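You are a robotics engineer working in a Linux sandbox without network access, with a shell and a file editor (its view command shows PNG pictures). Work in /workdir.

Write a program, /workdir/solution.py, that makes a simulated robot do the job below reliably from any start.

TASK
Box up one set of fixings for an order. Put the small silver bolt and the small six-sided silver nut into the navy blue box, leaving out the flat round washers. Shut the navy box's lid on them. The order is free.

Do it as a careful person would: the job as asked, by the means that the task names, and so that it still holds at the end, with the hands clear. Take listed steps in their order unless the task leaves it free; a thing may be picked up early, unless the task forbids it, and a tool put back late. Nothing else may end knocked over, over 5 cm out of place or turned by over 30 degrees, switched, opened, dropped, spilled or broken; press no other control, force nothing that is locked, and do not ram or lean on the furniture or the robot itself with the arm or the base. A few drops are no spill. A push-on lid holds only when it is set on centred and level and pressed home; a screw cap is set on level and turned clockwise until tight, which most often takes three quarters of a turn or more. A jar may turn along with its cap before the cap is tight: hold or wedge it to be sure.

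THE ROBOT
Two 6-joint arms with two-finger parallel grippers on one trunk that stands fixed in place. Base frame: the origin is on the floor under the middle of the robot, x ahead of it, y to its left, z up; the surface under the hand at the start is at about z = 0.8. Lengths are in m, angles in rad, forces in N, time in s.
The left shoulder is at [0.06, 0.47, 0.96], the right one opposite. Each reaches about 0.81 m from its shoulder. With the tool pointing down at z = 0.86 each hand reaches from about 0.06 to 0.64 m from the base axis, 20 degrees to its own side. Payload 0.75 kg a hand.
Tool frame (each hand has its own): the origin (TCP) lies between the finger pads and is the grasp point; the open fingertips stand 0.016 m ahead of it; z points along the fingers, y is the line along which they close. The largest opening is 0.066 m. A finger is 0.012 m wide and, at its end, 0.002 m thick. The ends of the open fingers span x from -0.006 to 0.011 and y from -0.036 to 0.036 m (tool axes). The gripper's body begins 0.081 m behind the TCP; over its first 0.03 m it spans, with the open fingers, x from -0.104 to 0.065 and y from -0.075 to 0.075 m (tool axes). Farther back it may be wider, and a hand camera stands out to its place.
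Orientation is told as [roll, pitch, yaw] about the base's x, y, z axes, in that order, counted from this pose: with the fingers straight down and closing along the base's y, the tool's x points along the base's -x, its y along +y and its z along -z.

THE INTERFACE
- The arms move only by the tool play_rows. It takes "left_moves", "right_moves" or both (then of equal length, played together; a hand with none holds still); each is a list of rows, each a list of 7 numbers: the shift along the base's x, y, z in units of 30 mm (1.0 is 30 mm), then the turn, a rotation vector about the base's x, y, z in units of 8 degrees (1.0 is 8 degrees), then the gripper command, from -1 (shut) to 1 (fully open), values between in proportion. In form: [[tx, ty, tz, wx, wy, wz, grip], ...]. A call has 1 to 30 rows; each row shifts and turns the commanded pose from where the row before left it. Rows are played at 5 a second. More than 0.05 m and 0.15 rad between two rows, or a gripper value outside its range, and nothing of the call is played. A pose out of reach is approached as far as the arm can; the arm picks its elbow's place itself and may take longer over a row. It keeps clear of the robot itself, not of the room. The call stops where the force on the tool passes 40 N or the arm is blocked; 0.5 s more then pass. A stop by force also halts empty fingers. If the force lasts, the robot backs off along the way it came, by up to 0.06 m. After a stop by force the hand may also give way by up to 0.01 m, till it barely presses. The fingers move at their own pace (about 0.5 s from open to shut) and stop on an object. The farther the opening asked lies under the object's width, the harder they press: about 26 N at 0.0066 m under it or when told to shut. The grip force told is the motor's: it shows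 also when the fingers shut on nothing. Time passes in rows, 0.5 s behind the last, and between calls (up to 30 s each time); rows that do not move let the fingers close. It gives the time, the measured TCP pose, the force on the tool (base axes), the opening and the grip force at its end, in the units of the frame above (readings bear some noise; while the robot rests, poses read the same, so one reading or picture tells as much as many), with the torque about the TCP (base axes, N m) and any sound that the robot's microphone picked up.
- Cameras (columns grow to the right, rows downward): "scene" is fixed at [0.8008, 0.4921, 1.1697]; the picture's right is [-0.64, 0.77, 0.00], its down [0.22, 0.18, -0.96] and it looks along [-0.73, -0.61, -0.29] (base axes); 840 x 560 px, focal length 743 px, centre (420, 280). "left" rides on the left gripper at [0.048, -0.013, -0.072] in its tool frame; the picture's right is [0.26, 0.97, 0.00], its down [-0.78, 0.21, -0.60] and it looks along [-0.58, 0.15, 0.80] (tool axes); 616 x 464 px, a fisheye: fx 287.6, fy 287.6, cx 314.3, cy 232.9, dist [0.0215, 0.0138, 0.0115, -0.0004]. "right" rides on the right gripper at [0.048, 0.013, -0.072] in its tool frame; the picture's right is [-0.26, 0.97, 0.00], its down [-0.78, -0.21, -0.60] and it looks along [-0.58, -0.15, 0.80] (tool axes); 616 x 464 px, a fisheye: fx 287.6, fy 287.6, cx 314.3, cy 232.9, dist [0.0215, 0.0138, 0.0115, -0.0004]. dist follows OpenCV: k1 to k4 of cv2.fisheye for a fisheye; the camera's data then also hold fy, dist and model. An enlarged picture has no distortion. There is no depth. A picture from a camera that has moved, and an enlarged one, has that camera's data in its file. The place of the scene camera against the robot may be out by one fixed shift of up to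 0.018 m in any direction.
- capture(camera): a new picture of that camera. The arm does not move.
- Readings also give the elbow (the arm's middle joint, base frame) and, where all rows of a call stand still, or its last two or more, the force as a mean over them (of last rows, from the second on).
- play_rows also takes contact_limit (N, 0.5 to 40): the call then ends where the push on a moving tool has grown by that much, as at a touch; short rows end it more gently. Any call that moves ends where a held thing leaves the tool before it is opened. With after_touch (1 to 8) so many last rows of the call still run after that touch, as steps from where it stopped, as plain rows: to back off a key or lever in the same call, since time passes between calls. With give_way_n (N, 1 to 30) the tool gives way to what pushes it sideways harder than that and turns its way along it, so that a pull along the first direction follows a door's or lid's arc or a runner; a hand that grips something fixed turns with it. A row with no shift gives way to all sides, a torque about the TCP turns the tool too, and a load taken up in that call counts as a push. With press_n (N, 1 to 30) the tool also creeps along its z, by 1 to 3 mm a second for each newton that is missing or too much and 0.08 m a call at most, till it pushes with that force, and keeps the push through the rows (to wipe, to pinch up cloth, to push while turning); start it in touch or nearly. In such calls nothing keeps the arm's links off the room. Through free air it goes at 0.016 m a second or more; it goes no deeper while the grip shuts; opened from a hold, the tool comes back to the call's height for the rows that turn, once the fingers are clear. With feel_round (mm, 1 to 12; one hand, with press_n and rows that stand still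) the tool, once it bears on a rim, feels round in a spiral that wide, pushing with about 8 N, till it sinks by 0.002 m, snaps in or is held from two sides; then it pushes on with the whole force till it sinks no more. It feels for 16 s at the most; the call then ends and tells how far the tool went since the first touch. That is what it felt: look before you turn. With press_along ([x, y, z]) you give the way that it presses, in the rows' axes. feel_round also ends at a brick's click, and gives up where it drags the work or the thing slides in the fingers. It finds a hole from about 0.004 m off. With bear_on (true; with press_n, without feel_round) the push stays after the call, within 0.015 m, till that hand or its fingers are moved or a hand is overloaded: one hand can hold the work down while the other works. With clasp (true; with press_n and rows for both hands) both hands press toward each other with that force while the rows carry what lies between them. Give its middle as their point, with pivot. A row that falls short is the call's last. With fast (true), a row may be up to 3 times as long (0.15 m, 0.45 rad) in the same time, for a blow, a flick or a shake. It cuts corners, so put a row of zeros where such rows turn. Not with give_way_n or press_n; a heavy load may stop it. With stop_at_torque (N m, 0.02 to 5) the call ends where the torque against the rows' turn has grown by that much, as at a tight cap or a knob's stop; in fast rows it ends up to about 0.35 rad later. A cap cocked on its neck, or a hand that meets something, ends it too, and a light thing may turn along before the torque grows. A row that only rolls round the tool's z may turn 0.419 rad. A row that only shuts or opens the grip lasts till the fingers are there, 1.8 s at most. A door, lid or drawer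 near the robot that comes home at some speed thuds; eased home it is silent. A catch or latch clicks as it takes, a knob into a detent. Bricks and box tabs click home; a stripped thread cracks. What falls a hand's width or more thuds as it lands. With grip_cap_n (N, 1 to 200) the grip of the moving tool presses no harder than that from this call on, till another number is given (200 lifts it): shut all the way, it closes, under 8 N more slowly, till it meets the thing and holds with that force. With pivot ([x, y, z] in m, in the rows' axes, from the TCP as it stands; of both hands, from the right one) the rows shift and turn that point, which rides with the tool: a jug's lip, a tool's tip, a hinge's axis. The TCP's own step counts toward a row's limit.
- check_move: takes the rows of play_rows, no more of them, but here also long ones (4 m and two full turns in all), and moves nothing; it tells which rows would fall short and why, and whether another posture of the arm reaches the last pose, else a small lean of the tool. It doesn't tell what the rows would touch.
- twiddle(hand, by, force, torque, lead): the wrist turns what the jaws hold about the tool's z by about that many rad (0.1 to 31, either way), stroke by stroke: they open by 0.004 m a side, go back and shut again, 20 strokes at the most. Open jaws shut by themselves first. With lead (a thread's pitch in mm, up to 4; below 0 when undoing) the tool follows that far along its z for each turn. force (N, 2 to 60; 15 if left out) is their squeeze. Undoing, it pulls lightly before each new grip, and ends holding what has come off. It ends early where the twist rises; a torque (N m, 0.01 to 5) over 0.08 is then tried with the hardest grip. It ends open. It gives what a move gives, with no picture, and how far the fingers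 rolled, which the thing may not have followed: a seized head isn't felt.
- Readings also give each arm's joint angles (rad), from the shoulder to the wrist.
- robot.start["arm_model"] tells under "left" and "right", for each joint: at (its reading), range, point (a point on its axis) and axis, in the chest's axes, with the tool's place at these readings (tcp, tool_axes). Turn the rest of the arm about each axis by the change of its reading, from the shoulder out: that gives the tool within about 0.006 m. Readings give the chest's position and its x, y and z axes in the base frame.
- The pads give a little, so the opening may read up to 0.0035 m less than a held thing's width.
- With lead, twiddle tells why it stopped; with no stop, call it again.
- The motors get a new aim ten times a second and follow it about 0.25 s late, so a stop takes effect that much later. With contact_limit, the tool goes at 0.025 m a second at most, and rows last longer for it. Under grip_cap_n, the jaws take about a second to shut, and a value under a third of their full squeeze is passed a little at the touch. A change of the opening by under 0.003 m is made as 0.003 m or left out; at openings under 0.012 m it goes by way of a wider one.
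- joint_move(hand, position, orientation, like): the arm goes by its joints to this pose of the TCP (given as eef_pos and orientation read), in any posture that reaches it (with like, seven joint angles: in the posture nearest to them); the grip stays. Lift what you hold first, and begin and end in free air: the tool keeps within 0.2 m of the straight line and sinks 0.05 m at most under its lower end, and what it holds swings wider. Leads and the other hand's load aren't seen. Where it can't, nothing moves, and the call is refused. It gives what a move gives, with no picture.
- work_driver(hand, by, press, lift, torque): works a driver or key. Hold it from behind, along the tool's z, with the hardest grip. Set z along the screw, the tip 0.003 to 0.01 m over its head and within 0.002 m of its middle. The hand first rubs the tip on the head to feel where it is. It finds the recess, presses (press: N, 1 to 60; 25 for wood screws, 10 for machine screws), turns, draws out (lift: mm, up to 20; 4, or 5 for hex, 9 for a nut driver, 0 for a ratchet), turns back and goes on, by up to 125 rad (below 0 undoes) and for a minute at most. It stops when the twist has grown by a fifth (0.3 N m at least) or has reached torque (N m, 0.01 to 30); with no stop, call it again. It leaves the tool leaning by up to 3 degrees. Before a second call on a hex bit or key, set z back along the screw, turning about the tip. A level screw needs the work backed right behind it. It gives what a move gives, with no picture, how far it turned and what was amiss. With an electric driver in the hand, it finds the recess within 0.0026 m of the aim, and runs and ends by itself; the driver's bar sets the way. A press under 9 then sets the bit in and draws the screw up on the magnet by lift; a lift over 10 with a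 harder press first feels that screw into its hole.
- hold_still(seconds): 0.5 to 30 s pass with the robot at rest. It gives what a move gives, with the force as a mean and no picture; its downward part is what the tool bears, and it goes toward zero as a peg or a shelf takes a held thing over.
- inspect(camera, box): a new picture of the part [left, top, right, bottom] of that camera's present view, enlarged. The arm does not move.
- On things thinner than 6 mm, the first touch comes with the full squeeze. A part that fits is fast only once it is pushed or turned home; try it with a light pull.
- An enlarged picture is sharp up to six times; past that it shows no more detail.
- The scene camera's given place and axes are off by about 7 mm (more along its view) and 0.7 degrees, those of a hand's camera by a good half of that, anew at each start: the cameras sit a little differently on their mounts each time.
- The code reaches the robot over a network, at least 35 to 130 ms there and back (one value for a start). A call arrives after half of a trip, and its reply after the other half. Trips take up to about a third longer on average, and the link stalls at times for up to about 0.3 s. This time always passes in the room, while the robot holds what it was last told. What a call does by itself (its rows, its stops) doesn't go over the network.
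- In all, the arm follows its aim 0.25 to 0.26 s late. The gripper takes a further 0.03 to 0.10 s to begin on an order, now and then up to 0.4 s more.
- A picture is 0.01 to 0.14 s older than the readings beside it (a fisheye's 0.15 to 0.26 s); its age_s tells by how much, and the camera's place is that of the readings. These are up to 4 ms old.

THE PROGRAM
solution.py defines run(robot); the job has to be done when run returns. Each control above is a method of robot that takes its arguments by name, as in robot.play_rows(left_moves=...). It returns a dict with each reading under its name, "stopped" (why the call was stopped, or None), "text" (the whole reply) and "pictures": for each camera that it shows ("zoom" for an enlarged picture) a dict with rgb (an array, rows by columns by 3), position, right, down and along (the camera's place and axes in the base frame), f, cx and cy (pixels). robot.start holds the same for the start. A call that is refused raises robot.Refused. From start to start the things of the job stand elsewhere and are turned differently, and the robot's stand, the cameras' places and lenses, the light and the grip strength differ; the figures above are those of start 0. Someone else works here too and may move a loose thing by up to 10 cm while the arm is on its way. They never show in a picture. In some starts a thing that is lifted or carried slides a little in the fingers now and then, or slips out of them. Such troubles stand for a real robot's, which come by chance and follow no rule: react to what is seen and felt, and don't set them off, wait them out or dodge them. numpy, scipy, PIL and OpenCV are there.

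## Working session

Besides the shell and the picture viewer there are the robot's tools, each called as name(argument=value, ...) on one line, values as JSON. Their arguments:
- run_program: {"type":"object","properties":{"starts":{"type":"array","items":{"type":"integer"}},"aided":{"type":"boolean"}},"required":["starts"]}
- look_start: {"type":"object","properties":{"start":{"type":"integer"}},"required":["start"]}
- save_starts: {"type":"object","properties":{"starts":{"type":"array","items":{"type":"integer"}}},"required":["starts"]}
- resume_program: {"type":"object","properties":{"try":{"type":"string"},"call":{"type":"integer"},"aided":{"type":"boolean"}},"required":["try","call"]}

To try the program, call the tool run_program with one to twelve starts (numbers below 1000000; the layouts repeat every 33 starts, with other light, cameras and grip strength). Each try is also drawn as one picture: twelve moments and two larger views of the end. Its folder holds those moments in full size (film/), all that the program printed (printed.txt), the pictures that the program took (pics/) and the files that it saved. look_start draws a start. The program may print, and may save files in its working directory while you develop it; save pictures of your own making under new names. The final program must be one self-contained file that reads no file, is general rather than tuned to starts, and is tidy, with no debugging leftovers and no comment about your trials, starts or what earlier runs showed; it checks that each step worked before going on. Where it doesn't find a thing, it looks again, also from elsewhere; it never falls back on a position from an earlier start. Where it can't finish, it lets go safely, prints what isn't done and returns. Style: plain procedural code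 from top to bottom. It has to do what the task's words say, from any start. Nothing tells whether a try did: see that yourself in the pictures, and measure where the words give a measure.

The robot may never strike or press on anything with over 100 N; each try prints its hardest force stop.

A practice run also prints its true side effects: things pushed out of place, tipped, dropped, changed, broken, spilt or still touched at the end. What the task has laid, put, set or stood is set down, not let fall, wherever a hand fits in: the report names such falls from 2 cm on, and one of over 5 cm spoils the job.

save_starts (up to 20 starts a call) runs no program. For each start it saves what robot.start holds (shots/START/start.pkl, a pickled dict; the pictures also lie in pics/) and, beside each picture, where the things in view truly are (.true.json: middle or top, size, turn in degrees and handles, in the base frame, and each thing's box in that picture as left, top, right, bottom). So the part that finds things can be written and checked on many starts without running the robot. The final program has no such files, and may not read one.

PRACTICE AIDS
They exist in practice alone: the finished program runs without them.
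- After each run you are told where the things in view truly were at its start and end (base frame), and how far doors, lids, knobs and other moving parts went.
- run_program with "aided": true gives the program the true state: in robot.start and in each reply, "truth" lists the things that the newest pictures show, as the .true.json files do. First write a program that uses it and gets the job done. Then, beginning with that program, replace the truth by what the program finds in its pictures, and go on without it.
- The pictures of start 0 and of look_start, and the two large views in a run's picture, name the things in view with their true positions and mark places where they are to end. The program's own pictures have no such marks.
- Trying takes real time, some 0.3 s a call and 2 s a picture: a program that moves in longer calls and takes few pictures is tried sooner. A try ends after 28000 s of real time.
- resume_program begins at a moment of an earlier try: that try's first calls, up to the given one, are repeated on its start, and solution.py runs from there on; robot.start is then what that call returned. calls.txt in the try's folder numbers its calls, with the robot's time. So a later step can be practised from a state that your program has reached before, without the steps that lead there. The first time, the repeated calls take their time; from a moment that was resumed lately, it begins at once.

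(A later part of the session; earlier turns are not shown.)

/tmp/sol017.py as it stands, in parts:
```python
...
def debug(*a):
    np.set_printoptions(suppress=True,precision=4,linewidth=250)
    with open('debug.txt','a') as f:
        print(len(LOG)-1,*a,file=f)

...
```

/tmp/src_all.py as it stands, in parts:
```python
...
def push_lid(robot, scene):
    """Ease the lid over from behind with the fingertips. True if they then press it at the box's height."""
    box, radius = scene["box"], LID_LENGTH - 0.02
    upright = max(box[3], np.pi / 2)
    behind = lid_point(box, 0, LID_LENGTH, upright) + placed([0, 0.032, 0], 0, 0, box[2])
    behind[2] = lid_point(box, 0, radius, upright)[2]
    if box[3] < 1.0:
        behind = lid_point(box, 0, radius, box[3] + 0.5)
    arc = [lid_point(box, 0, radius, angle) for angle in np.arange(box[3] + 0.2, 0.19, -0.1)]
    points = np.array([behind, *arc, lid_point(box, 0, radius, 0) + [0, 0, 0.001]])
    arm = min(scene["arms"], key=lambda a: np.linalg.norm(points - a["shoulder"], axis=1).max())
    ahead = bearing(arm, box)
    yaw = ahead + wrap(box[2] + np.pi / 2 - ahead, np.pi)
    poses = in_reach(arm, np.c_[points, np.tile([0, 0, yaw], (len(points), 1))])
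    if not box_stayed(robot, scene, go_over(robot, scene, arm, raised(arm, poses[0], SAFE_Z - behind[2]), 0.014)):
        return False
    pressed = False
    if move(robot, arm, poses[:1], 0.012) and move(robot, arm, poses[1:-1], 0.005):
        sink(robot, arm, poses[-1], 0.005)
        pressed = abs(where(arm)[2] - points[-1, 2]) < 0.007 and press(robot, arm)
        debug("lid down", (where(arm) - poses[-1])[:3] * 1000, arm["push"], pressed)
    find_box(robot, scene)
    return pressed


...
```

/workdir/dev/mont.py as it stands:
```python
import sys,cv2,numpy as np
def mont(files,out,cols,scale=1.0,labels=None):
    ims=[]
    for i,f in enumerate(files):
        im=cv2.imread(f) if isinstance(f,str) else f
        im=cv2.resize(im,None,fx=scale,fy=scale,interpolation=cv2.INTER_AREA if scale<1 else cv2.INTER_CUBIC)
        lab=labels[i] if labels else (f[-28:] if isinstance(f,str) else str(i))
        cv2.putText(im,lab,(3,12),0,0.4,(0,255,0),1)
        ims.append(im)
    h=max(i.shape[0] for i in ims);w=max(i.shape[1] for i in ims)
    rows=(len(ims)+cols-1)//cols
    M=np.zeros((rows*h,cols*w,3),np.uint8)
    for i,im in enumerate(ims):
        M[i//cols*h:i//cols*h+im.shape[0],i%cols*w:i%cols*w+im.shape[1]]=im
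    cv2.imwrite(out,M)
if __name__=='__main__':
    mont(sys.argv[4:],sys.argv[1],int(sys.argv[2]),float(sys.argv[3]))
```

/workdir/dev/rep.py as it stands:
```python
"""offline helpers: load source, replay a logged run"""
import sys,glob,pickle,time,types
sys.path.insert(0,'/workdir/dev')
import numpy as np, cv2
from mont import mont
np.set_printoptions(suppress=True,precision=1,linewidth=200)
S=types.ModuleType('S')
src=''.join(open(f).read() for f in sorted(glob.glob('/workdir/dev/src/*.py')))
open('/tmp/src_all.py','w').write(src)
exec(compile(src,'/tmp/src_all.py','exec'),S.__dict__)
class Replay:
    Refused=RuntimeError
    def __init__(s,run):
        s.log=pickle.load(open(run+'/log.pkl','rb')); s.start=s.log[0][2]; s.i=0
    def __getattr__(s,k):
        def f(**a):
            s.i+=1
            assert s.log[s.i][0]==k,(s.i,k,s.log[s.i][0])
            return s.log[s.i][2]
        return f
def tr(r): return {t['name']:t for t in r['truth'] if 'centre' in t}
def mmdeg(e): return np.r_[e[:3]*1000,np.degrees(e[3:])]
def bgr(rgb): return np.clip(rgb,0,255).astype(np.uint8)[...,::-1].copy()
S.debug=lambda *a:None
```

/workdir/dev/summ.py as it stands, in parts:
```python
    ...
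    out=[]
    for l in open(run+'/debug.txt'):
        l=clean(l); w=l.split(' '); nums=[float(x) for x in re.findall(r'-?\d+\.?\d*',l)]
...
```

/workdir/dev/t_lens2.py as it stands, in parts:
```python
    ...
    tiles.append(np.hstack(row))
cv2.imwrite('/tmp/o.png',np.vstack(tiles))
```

run_program(starts=[20,21,22,23,24,25,26])

```text
start 20: the program ran to its end; ended at 297 s after 177 calls; force stops 0; side effects: none; picture: runs/024_start20/film.png
truly, at the start (base frame, m): bolt middle [0.4, 0.04, 0.804], turned -90.0 degrees; navy box top [0.312, -0.17, 0.803], turned -72.0 degrees; nut middle [0.335, -0.016, 0.802], turned -168.0 degrees; navy box lid middle [0.371, -0.151, 0.882], turned to 110.0 degrees (shut 0.0, open 150.0); navy box middle [0.312, -0.17, 0.818], turned -72.0 degrees; cardboard offcut middle [0.525, -0.4, 0.801], turned -80.0 degrees; cardboard offcut middle [0.586, -0.402, 0.801], turned 15.0 degrees; box long tuck flap B middle [0.62, 0.167, 0.83], turned to 90.0 degrees (shut 90.0, open 0.0); washer middle [0.593, 0.197, 0.801], turned -90.0 degrees; box side wall B middle [0.663, 0.118, 0.826], turned to 88.0 degrees (shut 90.0, open 0.0); box front wall middle [0.619, 0.234, 0.829], turned to 90.0 degrees (shut 90.0, open 0.0); box inner wall middle [0.626, 0.234, 0.83], turned to 180.0 degrees (shut 180.0, open 0.0); parcel scale tare button middle [0.519, -0.575, 0.819], slid to -0.0 (shut 0.0, open 0.002); small zip bag middle [0.642, -0.183, 0.81], its own corners [[0.617, -0.232, 0.81], [0.676, -0.226, 0.811], [0.667, -0.136, 0.81], [0.608, -0.142, 0.809]], 100% lying open; small zip bag middle [0.642, -0.176, 0.807], its own corners [[0.615, -0.224, 0.807], [0.675, -0.22, 0.808], [0.669, -0.131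, 0.808], [0.609, -0.135, 0.807]], 100% lying open; small zip bag middle [0.655, -0.137, 0.806], its own corners [[0.625, -0.183, 0.806], [0.685, -0.183, 0.806], [0.685, -0.093, 0.804], [0.626, -0.093, 0.805]], 100% lying open
truly, at the end (base frame, m): bolt middle [0.294, -0.145, 0.809], turned -63.0 degrees; navy box top [0.311, -0.172, 0.803], turned -72.0 degrees; nut middle [0.322, -0.236, 0.809], turned -133.0 degrees; navy box lid middle [0.309, -0.172, 0.837], turned to -0.0 degrees (shut 0.0, open 150.0); cardboard offcut middle [0.525, -0.4, 0.801], turned -80.0 degrees; navy box middle [0.311, -0.172, 0.818], turned -72.0 degrees; parcel scale tare button middle [0.519, -0.575, 0.819], slid to -0.0 (shut 0.0, open 0.002); cardboard offcut middle [0.586, -0.402, 0.801], turned 15.0 degrees; parcel scale middle [0.605, -0.52, 0.809], turned -90.0 degrees; box front wall middle [0.619, 0.234, 0.829], turned to 90.0 degrees (shut 90.0, open 0.0); box inner wall middle [0.626, 0.234, 0.83], turned to 180.0 degrees (shut 180.0, open 0.0)
truly, parts that move: navy box lid turns from 0 (shut) to 150 (open) degrees: 110 at the start, -0 to 110 on the way, -0 at the end; box long tuck flap B turns from 90 (shut) to 0 (open) degrees: 90 at the start, 90 to 90 on the way, 90 at the end; box side wall B turns from 90 (shut) to 0 (open) degrees: 88 at the start, 88 to 88 on the way, 88 at the end; box front wall turns from 90 (shut) to 0 (open) degrees: 90 at the start, 90 to 90 on the way, 90 at the end; box inner wall turns from 180 (shut) to 0 (open) degrees: 180 at the start, 180 to 180 on the way, 180 at the end; parcel scale tare button slides from 0 (shut) to 2 (open) mm: -0 at the start, -0 to -0 on the way, -0 at the end; second blank lid flap A turns from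 90 (shut) to 0 (open) degrees: 0 at the start, 0 to 0 on the way, 0 at the end; third blank lid flap A turns from 90 (shut) to 0 (open) degrees: 0 at the start, 0 to 0 on the way, 0 at the end
The bolt and the nut are in the navy box, and its lid is shut.

start 21: the program ran to its end; ended at 270 s after 159 calls; force stops 0; side effects: none; picture: runs/024_start21/film.png
truly, at the start (base frame, m): bolt middle [0.45, 0.14, 0.804], turned -90.0 degrees; navy box top [0.331, -0.046, 0.803], turned -44.0 degrees; nut middle [0.332, 0.085, 0.802], turned -113.0 degrees; navy box lid middle [0.374, -0.001, 0.882], turned to 110.0 degrees (shut 0.0, open 150.0); navy box middle [0.331, -0.046, 0.818], turned -44.0 degrees; cardboard offcut middle [0.575, -0.3, 0.801], turned -80.0 degrees; cardboard offcut middle [0.635, -0.302, 0.801], turned 15.0 degrees; small zip bag middle [0.692, -0.083, 0.81], its own corners [[0.667, -0.132, 0.81], [0.726, -0.126, 0.811], [0.717, -0.037, 0.81], [0.658, -0.042, 0.809]], 100% lying open
truly, at the end (base frame, m): bolt middle [0.353, -0.057, 0.809], turned 146.0 degrees; navy box top [0.33, -0.046, 0.803], turned -43.0 degrees; nut middle [0.31, -0.029, 0.806], turned -178.0 degrees; navy box lid middle [0.329, -0.048, 0.837], turned to -0.0 degrees (shut 0.0, open 150.0); parcel scale tare button middle [0.569, -0.475, 0.819], slid to -0.0 (shut 0.0, open 0.002); cardboard offcut middle [0.575, -0.3, 0.801], turned -80.0 degrees; packing slip middle [0.585, -0.595, 0.8], turned -87.0 degrees; navy box middle [0.33, -0.046, 0.818], turned -43.0 degrees; parcel scale middle [0.655, -0.42, 0.809], turned -90.0 degrees; cardboard offcut middle [0.635, -0.302, 0.801], turned 15.0 degrees; box front wall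 middle [0.669, 0.334, 0.829], turned to 90.0 degrees (shut 90.0, open 0.0)
truly, parts that move: navy box lid turns from 0 (shut) to 150 (open) degrees: 110 at the start, -0 to 110 on the way, -0 at the end; box side wall B turns from 90 (shut) to 0 (open) degrees: 88 at the start, 88 to 88 on the way, 88 at the end; box front wall turns from 90 (shut) to 0 (open) degrees: 90 at the start, 90 to 90 on the way, 90 at the end; box long tuck flap B turns from 90 (shut) to 0 (open) degrees: 90 at the start, 90 to 90 on the way, 90 at the end; box inner wall turns from 180 (shut) to 0 (open) degrees: 180 at the start, 180 to 180 on the way, 180 at the end; second blank lid flap A turns from 90 (shut) to 0 (open) degrees: 0 at the start, 0 to 0 on the way, 0 at the end; third blank lid flap A turns from 90 (shut) to 0 (open) degrees: 0 at the start, 0 to 0 on the way, 0 at the end; top blank lid flap A turns from 90 (shut) to 0 (open) degrees: 3 at the start, 3 to 3 on the way, 3 at the end
The bolt and the nut are in the navy box, and its lid is shut.

start 22: the program ran to its end; ended at 278 s after 170 calls; force stops 0; side effects: none; picture: runs/024_start22/film.png
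truly, at the start (base frame, m): bolt middle [0.4, 0.14, 0.804], turned -90.0 degrees; navy box top [0.331, -0.066, 0.803], turned -54.0 degrees; nut middle [0.44, 0.108, 0.802], turned 117.0 degrees; navy box lid middle [0.381, -0.029, 0.882], turned to 110.0 degrees (shut 0.0, open 150.0); navy box middle [0.331, -0.066, 0.818], turned -54.0 degrees; cardboard offcut middle [0.525, -0.3, 0.801], turned -80.0 degrees; small zip bag middle [0.642, -0.083, 0.81], its own corners [[0.617, -0.132, 0.81], [0.676, -0.126, 0.811], [0.667, -0.036, 0.81], [0.608, -0.042, 0.809]], 100% lying open
truly, at the end (base frame, m): bolt middle [0.306, -0.053, 0.809], turned 131.0 degrees; navy box top [0.331, -0.066, 0.803], turned -54.0 degrees; nut middle [0.343, -0.091, 0.806], turned 29.0 degrees; navy box lid middle [0.329, -0.068, 0.837], turned to -0.0 degrees (shut 0.0, open 150.0); parcel scale tare button middle [0.519, -0.475, 0.819], slid to -0.0 (shut 0.0, open 0.002); cardboard offcut middle [0.525, -0.3, 0.801], turned -80.0 degrees; packing slip middle [0.535, -0.595, 0.8], turned -87.0 degrees; parcel scale middle [0.605, -0.42, 0.809], turned -90.0 degrees; cardboard offcut middle [0.586, -0.302, 0.801], turned 15.0 degrees; box front wall middle [0.619, 0.334, 0.829], turned to 90.0 degrees (shut 90.0, open 0.0); box long tuck flap A middle [0.627, 0.4, 0.829], turned to 90.0 degrees (shut 90.0, open 0.0); washer middle [0.593, 0.297, 0.801], turned -90.0 degrees; box inner wall middle [0.626, 0.334, 0.83], turned to 180.0 degrees (shut 180.0, open 0.0); navy box middle [0.331, -0.066, 0.818], turned -54.0 degrees; box long tuck flap B middle [0.62, 0.267, 0.83], turned to 90.0 degrees (shut 90.0, open 0.0); marker pen middle [0.615, -0.595, 0.809], turned -82.0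 degrees
truly, parts that move: navy box lid turns from 0 (shut) to 150 (open) degrees: 110 at the start, -0 to 110 on the way, -0 at the end; box long tuck flap B turns from 90 (shut) to 0 (open) degrees: 90 at the start, 90 to 90 on the way, 90 at the end; box side wall B turns from 90 (shut) to 0 (open) degrees: 88 at the start, 88 to 88 on the way, 88 at the end; box front wall turns from 90 (shut) to 0 (open) degrees: 90 at the start, 90 to 90 on the way, 90 at the end; box inner wall turns from 180 (shut) to 0 (open) degrees: 180 at the start, 180 to 180 on the way, 180 at the end; box lid flap B turns from 90 (shut) to 0 (open) degrees: 47 at the start, 47 to 47 on the way, 47 at the end; box long tuck flap A turns from 90 (shut) to 0 (open) degrees: 90 at the start, 90 to 90 on the way, 90 at the end; third blank short tuck flap A turns from 90 (shut) to 0 (open) degrees: 0 at the start, 0 to 0 on the way, 0 at the end
The bolt and the nut are in the navy box, and its lid is shut.

start 23: the program ran to its end; ended at 268 s after 170 calls; force stops 0; side effects: none; picture: runs/024_start23/film.png
truly, at the start (base frame, m): bolt middle [0.4, 0.14, 0.804], turned -90.0 degrees; navy box top [0.303, -0.088, 0.803], turned -61.0 degrees; nut middle [0.242, 0.054, 0.802], turned 109.0 degrees; navy box lid middle [0.357, -0.058, 0.882], turned to 110.0 degrees (shut 0.0, open 150.0); navy box middle [0.303, -0.088, 0.818], turned -61.0 degrees; cardboard offcut middle [0.525, -0.3, 0.801], turned -80.0 degrees; box long tuck flap B middle [0.62, 0.267, 0.83], turned to 90.0 degrees (shut 90.0, open 0.0); cardboard offcut middle [0.585, -0.302, 0.801], turned 15.0 degrees; washer middle [0.593, 0.297, 0.801], turned -90.0 degrees; box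 side wall B middle [0.663, 0.218, 0.826], turned to 88.0 degrees (shut 90.0, open 0.0); small zip bag middle [0.655, -0.037, 0.806], its own corners [[0.625, -0.083, 0.806], [0.685, -0.083, 0.806], [0.685, 0.006, 0.804], [0.626, 0.007, 0.805]], 100% lying open; small zip bag middle [0.655, -0.043, 0.808], its own corners [[0.623, -0.088, 0.808], [0.683, -0.091, 0.808], [0.687, -0.001, 0.807], [0.627, 0.002, 0.807]], 100% lying open; small zip bag middle [0.655, -0.05, 0.811], its own corners [[0.626, -0.097, 0.812], [0.686, -0.095, 0.813], [0.684, -0.006, 0.809], [0.624, -0.007, 0.809]], 100% lying open; small zip bag middle [0.642, -0.069, 0.805], its own corners [[0.609, -0.114, 0.805], [0.669, -0.118, 0.806], [0.675, -0.028, 0.805], [0.615, -0.024, 0.805]], 100% lying open; small zip bag middle [0.642, -0.076, 0.807], its own corners [[0.615, -0.125, 0.807], [0.675, -0.12, 0.808], [0.669, -0.031, 0.808], [0.609, -0.035, 0.807]], 100% lying open; small zip bag middle [0.642, -0.083, 0.81], its own corners [[0.617, -0.132, 0.81], [0.676, -0.126, 0.811], [0.667, -0.036, 0.81], [0.608, -0.042, 0.809]], 100% lying open
truly, at the end (base frame, m): bolt middle [0.298, -0.066, 0.809], turned 142.0 degrees; navy box top [0.302, -0.09, 0.803], turned -61.0 degrees; nut middle [0.308, -0.113, 0.806], turned 32.0 degrees; navy box lid middle [0.3, -0.091, 0.837], turned to -0.0 degrees (shut 0.0, open 150.0); parcel scale tare button middle [0.519, -0.475, 0.819], slid to -0.0 (shut 0.0, open 0.002); cardboard offcut middle [0.525, -0.3, 0.801], turned -80.0 degrees; packing slip middle [0.535, -0.595, 0.8], turned -87.0 degrees; parcel scale middle [0.605, -0.42, 0.809], turned -90.0 degrees; cardboard offcut middle [0.585, -0.302, 0.801], turned 15.0 degrees; box front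 wall middle [0.619, 0.334, 0.829], turned to 90.0 degrees (shut 90.0, open 0.0); navy box middle [0.302, -0.09, 0.818], turned -61.0 degrees; washer middle [0.593, 0.297, 0.801], turned -90.0 degrees; box inner wall middle [0.626, 0.333, 0.83], turned to 180.0 degrees (shut 180.0, open 0.0); box long tuck flap B middle [0.62, 0.267, 0.83], turned to 90.0 degrees (shut 90.0, open 0.0); marker pen middle [0.615, -0.595, 0.809], turned -82.0 degrees
truly, parts that move: navy box lid turns from 0 (shut) to 150 (open) degrees: 110 at the start, -0 to 110 on the way, -0 at the end; box long tuck flap B turns from 90 (shut) to 0 (open) degrees: 90 at the start, 90 to 90 on the way, 90 at the end; box side wall B turns from 90 (shut) to 0 (open) degrees: 88 at the start, 88 to 88 on the way, 88 at the end; parcel scale tare button slides from 0 (shut) to 2 (open) mm: -0 at the start, -0 to -0 on the way, -0 at the end; box front wall turns from 90 (shut) to 0 (open) degrees: 90 at the start, 90 to 90 on the way, 90 at the end; box inner wall turns from 180 (shut) to 0 (open) degrees: 180 at the start, 180 to 180 on the way, 180 at the end; second blank short tuck flap A turns from 90 (shut) to 0 (open) degrees: -0 at the start, -0 to -0 on the way, -0 at the end; third blank short tuck flap A turns from 90 (shut) to 0 (open) degrees: 0 at the start, 0 to 0 on the way, 0 at the end
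The bolt and the nut are in the navy box, and its lid is shut.

start 24: the program ran to its end; ended at 256 s after 161 calls; force stops 0; side effects: none; picture: runs/024_start24/film.png
truly, at the start (base frame, m): bolt middle [0.4, 0.14, 0.804], turned -90.0 degrees; navy box top [0.357, -0.101, 0.803], turned -64.0 degrees; nut middle [0.301, 0.079, 0.802], turned 109.0 degrees; navy box lid middle [0.413, -0.074, 0.882], turned to 110.0 degrees (shut 0.0, open 150.0); navy box middle [0.357, -0.101, 0.818], turned -64.0 degrees; cardboard offcut middle [0.525, -0.3, 0.801], turned -80.0 degrees; washer middle [0.593, 0.297, 0.801], turned -90.0 degrees; cardboard offcut middle [0.586, -0.302, 0.801], turned 15.0 degrees; box side wall B middle [0.663, 0.218, 0.826], turned to 88.0 degrees (shut 90.0, open 0.0); box front wall middle [0.619, 0.334, 0.829], turned to 90.0 degrees (shut 90.0, open 0.0); box inner wall middle [0.626, 0.334, 0.83], turned to 180.0 degrees (shut 180.0, open 0.0); small zip bag middle [0.642, -0.083, 0.81], its own corners [[0.617, -0.132, 0.81], [0.676, -0.126, 0.811], [0.667, -0.036, 0.81], [0.608, -0.042, 0.809]], 100% lying open; small zip bag middle [0.642, -0.076, 0.807], its own corners [[0.615, -0.124, 0.807], [0.675, -0.12, 0.808], [0.669, -0.031, 0.808], [0.609, -0.035, 0.807]], 100% lying open; parcel scale tare button middle [0.519, -0.475, 0.819], slid to -0.0 (shut 0.0, open 0.002); small zip bag middle [0.642, -0.069, 0.805], its own corners [[0.609, -0.114, 0.805], [0.669, -0.118, 0.806], [0.675, -0.028, 0.805], [0.615, -0.024, 0.805]], 100% lying open; small zip bag middle [0.655, -0.037, 0.806], its own corners [[0.625, -0.083, 0.806], [0.685, -0.083, 0.806], [0.685, 0.007, 0.804], [0.626, 0.007, 0.805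]], 100% lying open
truly, at the end (base frame, m): bolt middle [0.337, -0.091, 0.809], turned 88.0 degrees; navy box top [0.358, -0.1, 0.803], turned -64.0 degrees; nut middle [0.377, -0.116, 0.806], turned 101.0 degrees; navy box lid middle [0.356, -0.101, 0.837], turned to -0.0 degrees (shut 0.0, open 150.0); parcel scale tare button middle [0.519, -0.475, 0.819], slid to -0.0 (shut 0.0, open 0.002); cardboard offcut middle [0.525, -0.3, 0.801], turned -80.0 degrees; parcel scale middle [0.605, -0.42, 0.809], turned -90.0 degrees; navy box middle [0.358, -0.1, 0.818], turned -64.0 degrees; packing slip middle [0.535, -0.595, 0.8], turned -87.0 degrees; cardboard offcut middle [0.586, -0.302, 0.801], turned 15.0 degrees; box front wall middle [0.619, 0.334, 0.829], turned to 90.0 degrees (shut 90.0, open 0.0); box inner wall middle [0.626, 0.334, 0.83], turned to 180.0 degrees (shut 180.0, open 0.0); washer middle [0.593, 0.297, 0.801], turned -90.0 degrees; box long tuck flap B middle [0.62, 0.267, 0.83], turned to 90.0 degrees (shut 90.0, open 0.0)
truly, parts that move: navy box lid turns from 0 (shut) to 150 (open) degrees: 110 at the start, -0 to 110 on the way, -0 at the end; box side wall B turns from 90 (shut) to 0 (open) degrees: 88 at the start, 88 to 88 on the way, 88 at the end; box front wall turns from 90 (shut) to 0 (open) degrees: 90 at the start, 90 to 90 on the way, 90 at the end; box inner wall turns from 180 (shut) to 0 (open) degrees: 180 at the start, 180 to 180 on the way, 180 at the end; parcel scale tare button slides from 0 (shut) to 2 (open) mm: -0 at the start, -0 to -0 on the way, -0 at the end; box long tuck flap B turns from 90 (shut) to 0 (open) degrees: 90 at the start, 90 to 90 on the way, 90 at the end; second blank lid flap A turns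 from 90 (shut) to 0 (open) degrees: 0 at the start, 0 to 0 on the way, 0 at the end; third blank lid flap A turns from 90 (shut) to 0 (open) degrees: 0 at the start, 0 to 0 on the way, 0 at the end
The bolt and the nut are in the navy box, and its lid is shut.

start 25: the program ran to its end; ended at 261 s after 155 calls; force stops 0; side effects: none; picture: runs/024_start25/film.png
truly, at the start (base frame, m): bolt middle [0.4, 0.09, 0.804], turned -90.0 degrees; nut middle [0.253, 0.014, 0.802], turned 80.0 degrees; navy box lid middle [0.349, -0.025, 0.882], turned to 110.0 degrees (shut 0.0, open 150.0); navy box middle [0.411, -0.023, 0.818], turned 92.0 degrees; cardboard offcut middle [0.525, -0.35, 0.801], turned -80.0 degrees; small zip bag middle [0.642, -0.133, 0.81], its own corners [[0.617, -0.182, 0.81], [0.676, -0.176, 0.811], [0.667, -0.086, 0.81], [0.608, -0.092, 0.809]], 100% lying open; small zip bag middle [0.642, -0.126, 0.807], its own corners [[0.615, -0.174, 0.807], [0.675, -0.17, 0.808], [0.669, -0.081, 0.808], [0.609, -0.085, 0.807]], 100% lying open; small zip bag middle [0.642, -0.119, 0.805], its own corners [[0.609, -0.164, 0.805], [0.669, -0.168, 0.806], [0.675, -0.078, 0.805], [0.615, -0.074, 0.805]], 100% lying open; small zip bag middle [0.642, -0.113, 0.804], its own corners [[0.616, -0.162, 0.803], [0.676, -0.157, 0.803], [0.668, -0.067, 0.804], [0.609, -0.072, 0.804]], 100% lying open; small zip bag middle [0.642, -0.106, 0.802], its own corners [[0.612, -0.153, 0.802], [0.672, -0.153, 0.802], [0.672, -0.063, 0.803], [0.612, -0.063, 0.803]], 100% lying open; uppermost zip bag middle [0.655, -0.119, 0.814], its own corners [[0.629, -0.168, 0.816], [0.689, -0.163, 0.816], [0.681, -0.073, 0.812], [0.621, -0.079,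 0.812]], 100% lying open; small zip bag middle [0.655, -0.1, 0.811], its own corners [[0.626, -0.147, 0.812], [0.686, -0.145, 0.813], [0.684, -0.055, 0.809], [0.624, -0.057, 0.809]], 100% lying open; small zip bag middle [0.655, -0.132, 0.804], its own corners [[0.63, -0.182, 0.803], [0.69, -0.175, 0.804], [0.68, -0.086, 0.804], [0.62, -0.093, 0.804]], 100% lying open; small zip bag middle [0.655, -0.093, 0.808], its own corners [[0.623, -0.138, 0.808], [0.683, -0.141, 0.808], [0.687, -0.051, 0.807], [0.627, -0.048, 0.807]], 100% lying open; small zip bag middle [0.655, -0.087, 0.806], its own corners [[0.625, -0.133, 0.806], [0.685, -0.133, 0.806], [0.685, -0.043, 0.804], [0.626, -0.043, 0.805]], 100% lying open; cardboard offcut middle [0.586, -0.352, 0.801], turned 15.0 degrees
truly, at the end (base frame, m): bolt middle [0.412, 0.002, 0.809], turned -57.0 degrees; navy box top [0.409, -0.025, 0.803], turned 92.0 degrees; nut middle [0.417, -0.054, 0.806], turned -73.0 degrees; navy box lid middle [0.411, -0.025, 0.837], turned to -0.0 degrees (shut 0.0, open 150.0); parcel scale tare button middle [0.519, -0.525, 0.819], slid to -0.0 (shut 0.0, open 0.002); cardboard offcut middle [0.525, -0.35, 0.801], turned -80.0 degrees; cardboard offcut middle [0.586, -0.352, 0.801], turned 15.0 degrees; parcel scale middle [0.605, -0.47, 0.809], turned -90.0 degrees; box front wall middle [0.619, 0.284, 0.829], turned to 90.0 degrees (shut 90.0, open 0.0); box inner wall middle [0.626, 0.284, 0.83], turned to 180.0 degrees (shut 180.0, open 0.0); packing slip middle [0.535, -0.645, 0.8], turned -87.0 degrees; washer middle [0.593, 0.247, 0.801], turned -90.0 degrees; box long tuck flap B middle [0.62, 0.217, 0.83], turned to 90.0 degrees (shut 90.0, open 0.0); box side wall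 A middle [0.674, 0.395, 0.826], turned to 89.0 degrees (shut 90.0, open 0.0)
truly, parts that move: navy box lid turns from 0 (shut) to 150 (open) degrees: 110 at the start, -0 to 110 on the way, -0 at the end; parcel scale tare button slides from 0 (shut) to 2 (open) mm: -0 at the start, -0 to -0 on the way, -0 at the end; box side wall B turns from 90 (shut) to 0 (open) degrees: 88 at the start, 88 to 88 on the way, 88 at the end; box front wall turns from 90 (shut) to 0 (open) degrees: 90 at the start, 90 to 90 on the way, 90 at the end; box inner wall turns from 180 (shut) to 0 (open) degrees: 180 at the start, 180 to 180 on the way, 180 at the end; box lid flap B turns from 90 (shut) to 0 (open) degrees: 47 at the start, 47 to 47 on the way, 47 at the end; box long tuck flap B turns from 90 (shut) to 0 (open) degrees: 90 at the start, 90 to 90 on the way, 90 at the end; box back wall turns from 90 (shut) to 57 (open) degrees: 57 at the start, 57 to 57 on the way, 57 at the end
The bolt and the nut are in the navy box, and its lid is shut.

start 26: the program ran to its end; ended at 247 s after 155 calls; force stops 0; side effects: none; picture: runs/024_start26/film.png
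truly, at the start (base frame, m): bolt middle [0.4, 0.04, 0.804], turned -90.0 degrees; navy box top [0.305, -0.156, 0.803], turned -139.0 degrees; nut middle [0.216, -0.038, 0.802], turned 171.0 degrees; navy box lid middle [0.346, -0.203, 0.882], turned to 110.0 degrees (shut 0.0, open 150.0); navy box middle [0.305, -0.156, 0.818], turned -139.0 degrees; cardboard offcut middle [0.525, -0.4, 0.801], turned -80.0 degrees; cardboard offcut middle [0.585, -0.402, 0.801], turned 15.0 degrees; parcel scale middle [0.605, -0.52, 0.809], turned -90.0 degrees; small zip bag middle [0.642, -0.183, 0.81], its own corners [[0.617, -0.232, 0.81], [0.676, -0.226, 0.811], [0.667, -0.136, 0.81], [0.608, -0.142, 0.809]], 100% lying open; small zip bag middle [0.642, -0.176, 0.807], its own corners [[0.615, -0.225, 0.807], [0.675, -0.22, 0.808], [0.669, -0.131, 0.808], [0.609, -0.135, 0.807]], 100% lying open; small zip bag middle [0.642, -0.169, 0.805], its own corners [[0.609, -0.214, 0.805], [0.669, -0.218, 0.806], [0.675, -0.128, 0.805], [0.615, -0.124, 0.805]], 100% lying open; uppermost zip bag middle [0.655, -0.169, 0.814], its own corners [[0.629, -0.218, 0.816], [0.689, -0.213, 0.816], [0.681, -0.124, 0.812], [0.621, -0.129, 0.812]], 100% lying open; small zip bag middle [0.655, -0.183, 0.804], its own corners [[0.63, -0.232, 0.803], [0.69, -0.225, 0.804], [0.68, -0.136, 0.804], [0.62, -0.143, 0.804]], 100% lying open; small zip bag middle [0.642, -0.163, 0.804], its own corners [[0.616, -0.212, 0.803], [0.675, -0.207, 0.803], [0.668, -0.117, 0.804], [0.609, -0.122, 0.804]], 100% lying open; small zip bag middle [0.642, -0.156, 0.802], its own corners [[0.612, -0.203, 0.802], [0.672, -0.203, 0.802], [0.672, -0.113, 0.803], [0.612, -0.113, 0.803]], 100% lying open; small zip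 bag middle [0.655, -0.15, 0.811], its own corners [[0.626, -0.197, 0.812], [0.686, -0.195, 0.813], [0.684, -0.106, 0.809], [0.624, -0.107, 0.809]], 100% lying open
truly, at the end (base frame, m): bolt middle [0.282, -0.171, 0.809], turned 1.0 degrees; navy box top [0.304, -0.157, 0.803], turned -138.0 degrees; nut middle [0.328, -0.143, 0.806], turned -81.0 degrees; navy box lid middle [0.303, -0.156, 0.837], turned to -0.0 degrees (shut 0.0, open 150.0); cardboard offcut middle [0.525, -0.4, 0.801], turned -80.0 degrees; navy box middle [0.304, -0.157, 0.818], turned -138.0 degrees; parcel scale tare button middle [0.519, -0.575, 0.819], slid to -0.0 (shut 0.0, open 0.002); cardboard offcut middle [0.585, -0.402, 0.801], turned 15.0 degrees; parcel scale middle [0.605, -0.52, 0.809], turned -90.0 degrees; box front wall middle [0.619, 0.234, 0.829], turned to 90.0 degrees (shut 90.0, open 0.0); box inner wall middle [0.626, 0.233, 0.83], turned to 180.0 degrees (shut 180.0, open 0.0)
truly, parts that move: navy box lid turns from 0 (shut) to 150 (open) degrees: 110 at the start, -0 to 110 on the way, -0 at the end; box long tuck flap B turns from 90 (shut) to 0 (open) degrees: 90 at the start, 90 to 90 on the way, 90 at the end; parcel scale tare button slides from 0 (shut) to 2 (open) mm: -0 at the start, -0 to -0 on the way, -0 at the end; box front wall turns from 90 (shut) to 0 (open) degrees: 90 at the start, 90 to 90 on the way, 90 at the end; box inner wall turns from 180 (shut) to 0 (open) degrees: 180 at the start, 180 to 180 on the way, 180 at the end; box side wall B turns from 90 (shut) to 0 (open) degrees: 88 at the start, 88 to 88 on the way, 88 at the end; second blank lid flap A turns from 90 (shut) to 0 (open) degrees: 0 at the start, 0 to 0 on the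 way, 0 at the end; third blank lid flap A turns from 90 (shut) to 0 (open) degrees: 0 at the start, 0 to 0 on the way, 0 at the end
The bolt and the nut are in the navy box, and its lid is shut.
```

```bash
cd /workdir/runs/024_start20; cat printed.txt; ls pics | grep png | tr '\n' ' '; sed -n '28,85p' calls.txt | cut -c1-130
```

```text
The bolt and the nut are in the navy box, and its lid is shut.
000_left.png 000_right.png 000_scene.png 002_right.png 005_right.png 007_right.png 010_right.png 012_left.png 015_left.png 017_left.png 020_left.png 024_right.png 025_zoom.png 029_right.png 031_right.png 034_right.png 035_zoom.png 038_right.png 039_zoom.png 053_right.png 055_right.png 058_right.png 060_right.png 068_left.png 071_left.png 076_right.png 080_right.png 082_right.png 085_right.png 088_right.png 091_right.png 093_right.png 112_right.png 113_zoom.png 118_left.png 119_zoom.png 124_right.png 126_right.png 128_right.png 129_zoom.png 133_right.png 134_zoom.png 149_right.png 152_right.png 154_right.png 156_right.png 172_right.png 173_zoom.png 176_right.png 195_left.png 198_left.png 203_right.png 206_right.png 28 60.4 s inspect
29 61.9 s play_rows
30 62.9 s play_rows
31 63.0 s capture
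32 63.9 s inspect
33 65.1 s play_rows
34 66.4 s play_rows
35 67.4 s play_rows
36 68.4 s play_rows
37 69.4 s play_rows
38 71.0 s play_rows
39 72.7 s play_rows
40 73.9 s play_rows
41 76.0 s play_rows
42 77.0 s play_rows
43 77.2 s capture
44 80.5 s play_rows
45 80.7 s capture
46 83.8 s play_rows
47 83.9 s capture
48 87.2 s play_rows
49 87.3 s capture
50 89.5 s play_rows
51 90.6 s play_rows
52 93.4 s play_rows
53 97.2 s play_rows
54 98.3 s play_rows
55 98.4 s capture
56 100.5 s play_rows
57 101.6 s play_rows
58 101.7 s capture
59 105.8 s play_rows
60 108.9 s play_rows
61 109.9 s play_rows
62 110.0 s capture
63 115.0 s play_rows
64 116.0 s play_rows
65 116.1 s capture
66 119.3 s play_rows
67 119.5 s capture
68 122.7 s play_rows
69 122.8 s capture
70 124.7 s play_rows
71 127.4 s play_rows
72 127.5 s capture
73 130.7 s play_rows
74 130.8 s capture
75 133.8 s play_rows
76 133.9 s capture
77 136.0 s play_rows
78 137.0 s play_rows
79 138.0 s play_rows
80 139.1 s play_rows
81 140.2 s play_rows
82 141.4 s play_rows
83 142.8 s play_rows
84 144.0 s play_rows
85 145.1 s play_rows
```

View /workdir/runs/024_start20/film.png

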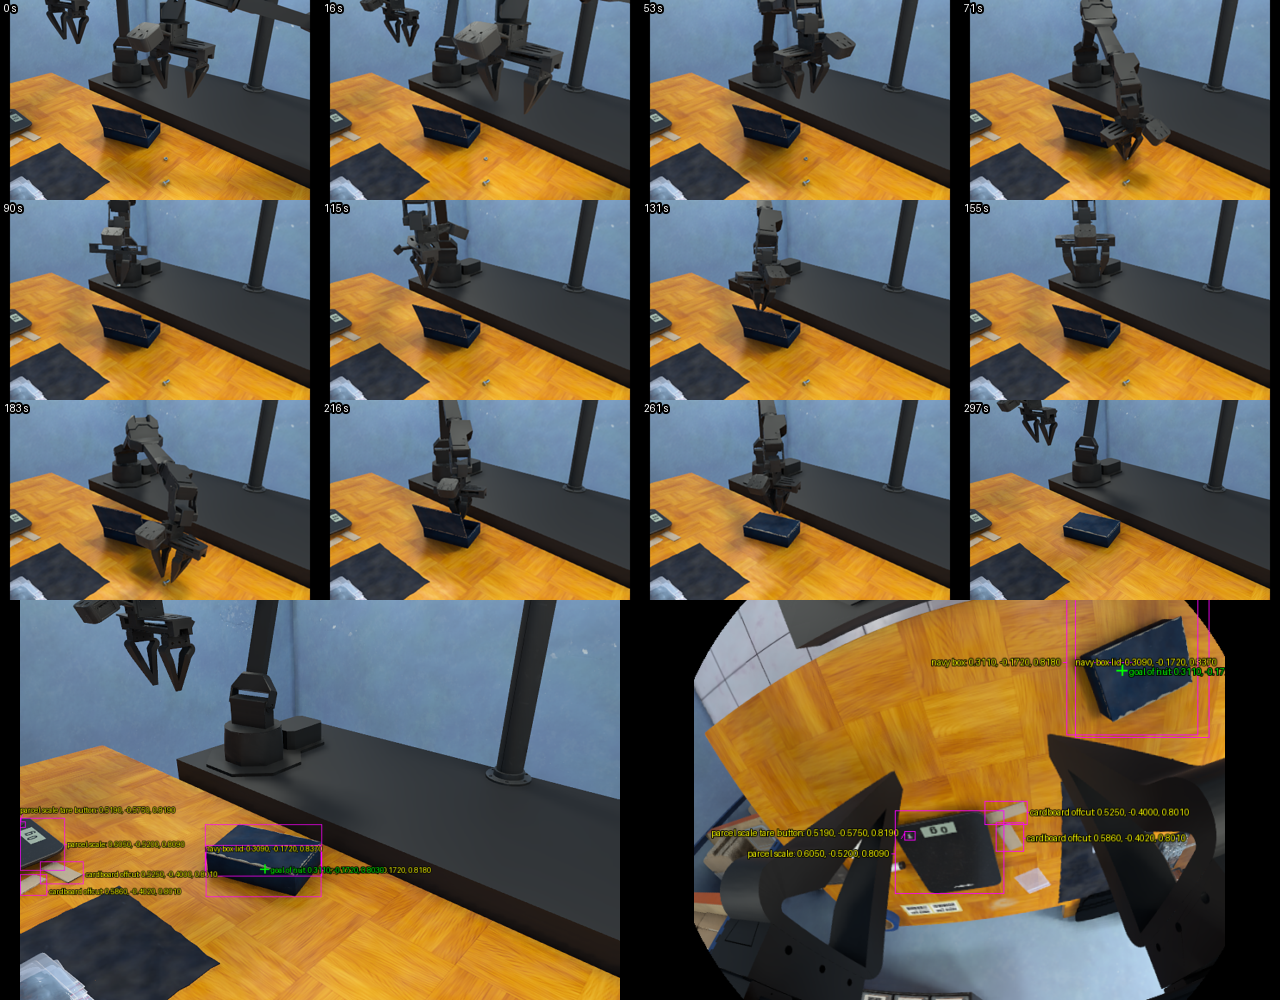

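```bash
cd /workdir/runs/024_start20/pics; cat > /workdir/dev/pp.py <<'EOF'
import sys,cv2,glob,numpy as np
run,cols,size=sys.argv[1],int(sys.argv[2]),int(sys.argv[3]); ims=[]
for n in sys.argv[4:]:
    im=cv2.imread(glob.glob(f'/workdir/runs/{run}/pics/{n}_*.png')[0]); s=size/max(im.shape); im=cv2.resize(im,None,fx=s,fy=s,interpolation=cv2.INTER_AREA)
    o=np.zeros((size*4//5,size,3),np.uint8); im=im[:o.shape[0]]; o[:im.shape[0],:im.shape[1]]=im; cv2.putText(o,n,(4,20),0,0.6,(0,255,0),1); ims.append(o)
while len(ims)%cols: ims.append(ims[0]*0)
cv2.imwrite('/tmp/o.png',np.vstack([np.hstack(ims[i:i+cols]) for i in range(0,len(ims),cols)]))
EOF
python3 /workdir/dev/pp.py 024_start20 3 520 039 053 055 058 060 085 093 113 173
```

```text
(no output)
```

View /tmp/o.png

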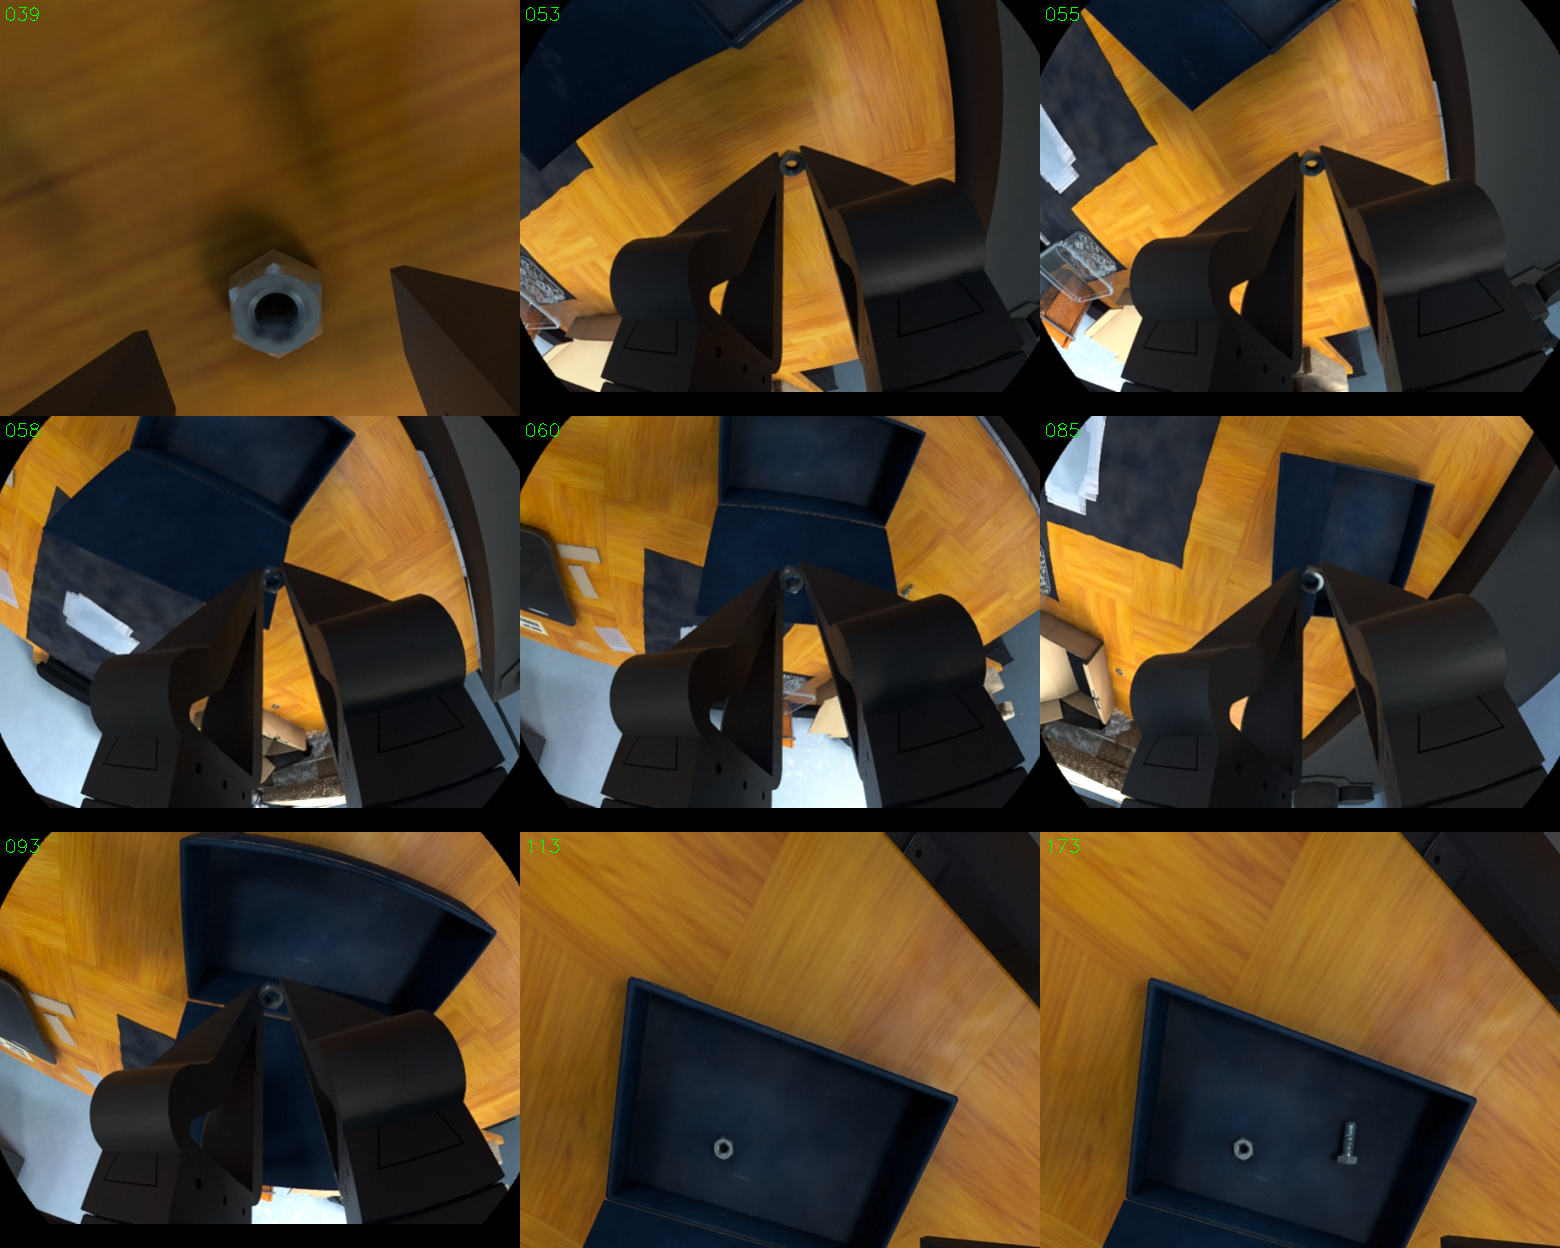

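```bash
cd /workdir/dev; cp ../solution.py final_v1.py; sed -n '138,165p' ../runs/024_start20/calls.txt | tr '\n' ';'; echo; cat > t_jump.py <<'EOF'
from rep import *
import re,os
for run in sorted(glob.glob('/workdir/runs/0[12]*_start*')):
    if not os.path.exists(run+'/log.pkl') or not os.path.exists(run+'/debug.txt'): continue
    L=open(run+'/debug.txt').read().split('\n')
    lid=[int(l.split()[0]) for l in L if ' lid down' in l]
    if not lid: continue
    first=max(int(l.split()[0]) for l in L if ' parts ' in l)
    log=pickle.load(open(run+'/log.pkl','rb')); last={}; ev=[]; th=[]
    for i in range(first,len(log)):
        k,a,r=log[i]; T=tr(r) if 'truth' in r else {}
        if 'heard' in r['text']: th.append(i-first)
        for n in ('bolt','nut'):
            if n in T:
                c=np.array(T[n]['centre'])
                if n in last and np.linalg.norm(c-last[n])>0.003: ev.append(f'{i-first}/{lid[0]-first}:{n}{((c-last[n])*1000).round().astype(int).tolist()}')
                last[n]=c
    print(run.split('/')[-1].replace('_start','_'),th or '',*ev,end=' | ')
EOF
python3 t_jump.py
```

```text
138 221.1 s play_rows;139 222.1 s play_rows;140 224.1 s play_rows;141 225.8 s play_rows;142 228.4 s play_rows;143 230.5 s play_rows;144 231.5 s play_rows;145 231.6 s capture;146 232.5 s inspect;147 234.9 s play_rows;148 236.0 s play_rows;149 236.1 s capture;150 239.4 s play_rows;151 246.0 s play_rows;152 249.6 s play_rows;153 251.0 s play_rows;154 252.5 s play_rows;155 253.7 s play_rows;156 254.7 s play_rows;157 255.7 s play_rows;158 256.8 s play_rows;159 257.8 s play_rows;160 258.8 s play_rows;161 260.6 s play_rows;162 262.9 s play_rows;163 265.3 s play_rows;164 269.2 s play_rows;165 270.2 s play_rows;
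012_10  | 012_11 [43] | 012_12 [8] | 012_13  | 012_14 [9] | 012_8 [9] 12/11:bolt[-2, -3, 0] 12/11:nut[-3, -3, 0] | 012_9  16/15:nut[-3, -2, 0] | 013_11  12/11:bolt[-1, -3, 0] 12/11:nut[-1, -3, 0] | 013_15 [9] 13/12:bolt[-2, -2, 1] | 013_16 [10] 14/13:bolt[-2, -4, 0] 14/13:nut[-2, -3, 0] | 013_17 [6] | 013_18 [13] | 013_19 [9] | 014_33  | 014_34  | 014_35 [8] | 014_36  | 014_38 [6] | 014_40  | 015_33  | 015_37  | 015_39  | 015_41  | 015_42  | 015_43  | 016_44  16/15:bolt[-2, -3, 0] 16/15:nut[-2, -3, 0] | 016_46  | 016_47  15/14:bolt[-1, -3, 0] 15/14:nut[-1, -3, 0] | 017_49  58/57:bolt[-2, -3, 0] 58/57:nut[-3, -3, 0] | 017_67 [53] | 017_73  57/56:bolt[-2, -3, 0] 57/56:nut[-1, -3, 0] | 021_143  16/15:bolt[-1, -3, 0] 16/15:nut[-1, -3, 0] | 021_145 [11] 16/15:bolt[-4, -4, 0] 16/15:nut[-4, -5, 0] | 021_147  14/13:bolt[-2, -2, 1] 14/13:nut[-3, -2, 0] | 021_178 [10] | 021_83 [7] 18/17:bolt[-3, -3, 0] 18/17:nut[-3, -3, 0] | 022_102 [8] | 022_116 [7] 20/19:bolt[-3, -3, 0] 20/19:nut[-3, -3, 0] | 022_135  | 022_144  | 022_148  16/15:bolt[-3, -5, 0] 16/15:nut[-3, -4, 0] | 022_175  19/18:bolt[-6, -6, 0] 19/18:nut[-5, -6, 0] | 022_183  17/16:bolt[-3, -4, 0] 17/16:nut[-3, -4, 0] | 022_70 [9] 17/16:bolt[-2, -3, 0] 17/16:nut[-2, -3, 0] | 
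```

```bash
cd /workdir; cat > solution.py <<'EOF'
def run(robot):
    print([l for l in robot.start["text"].split("\n") if l.startswith(("heard","right_eef","right_wrist_force"))])
    print([(t["name"], t["centre"]) for t in robot.start.get("truth", []) if t["name"] in ("nut", "bolt", "navy box lid") and "centre" in t])
EOF
```

```text
(no output)
```

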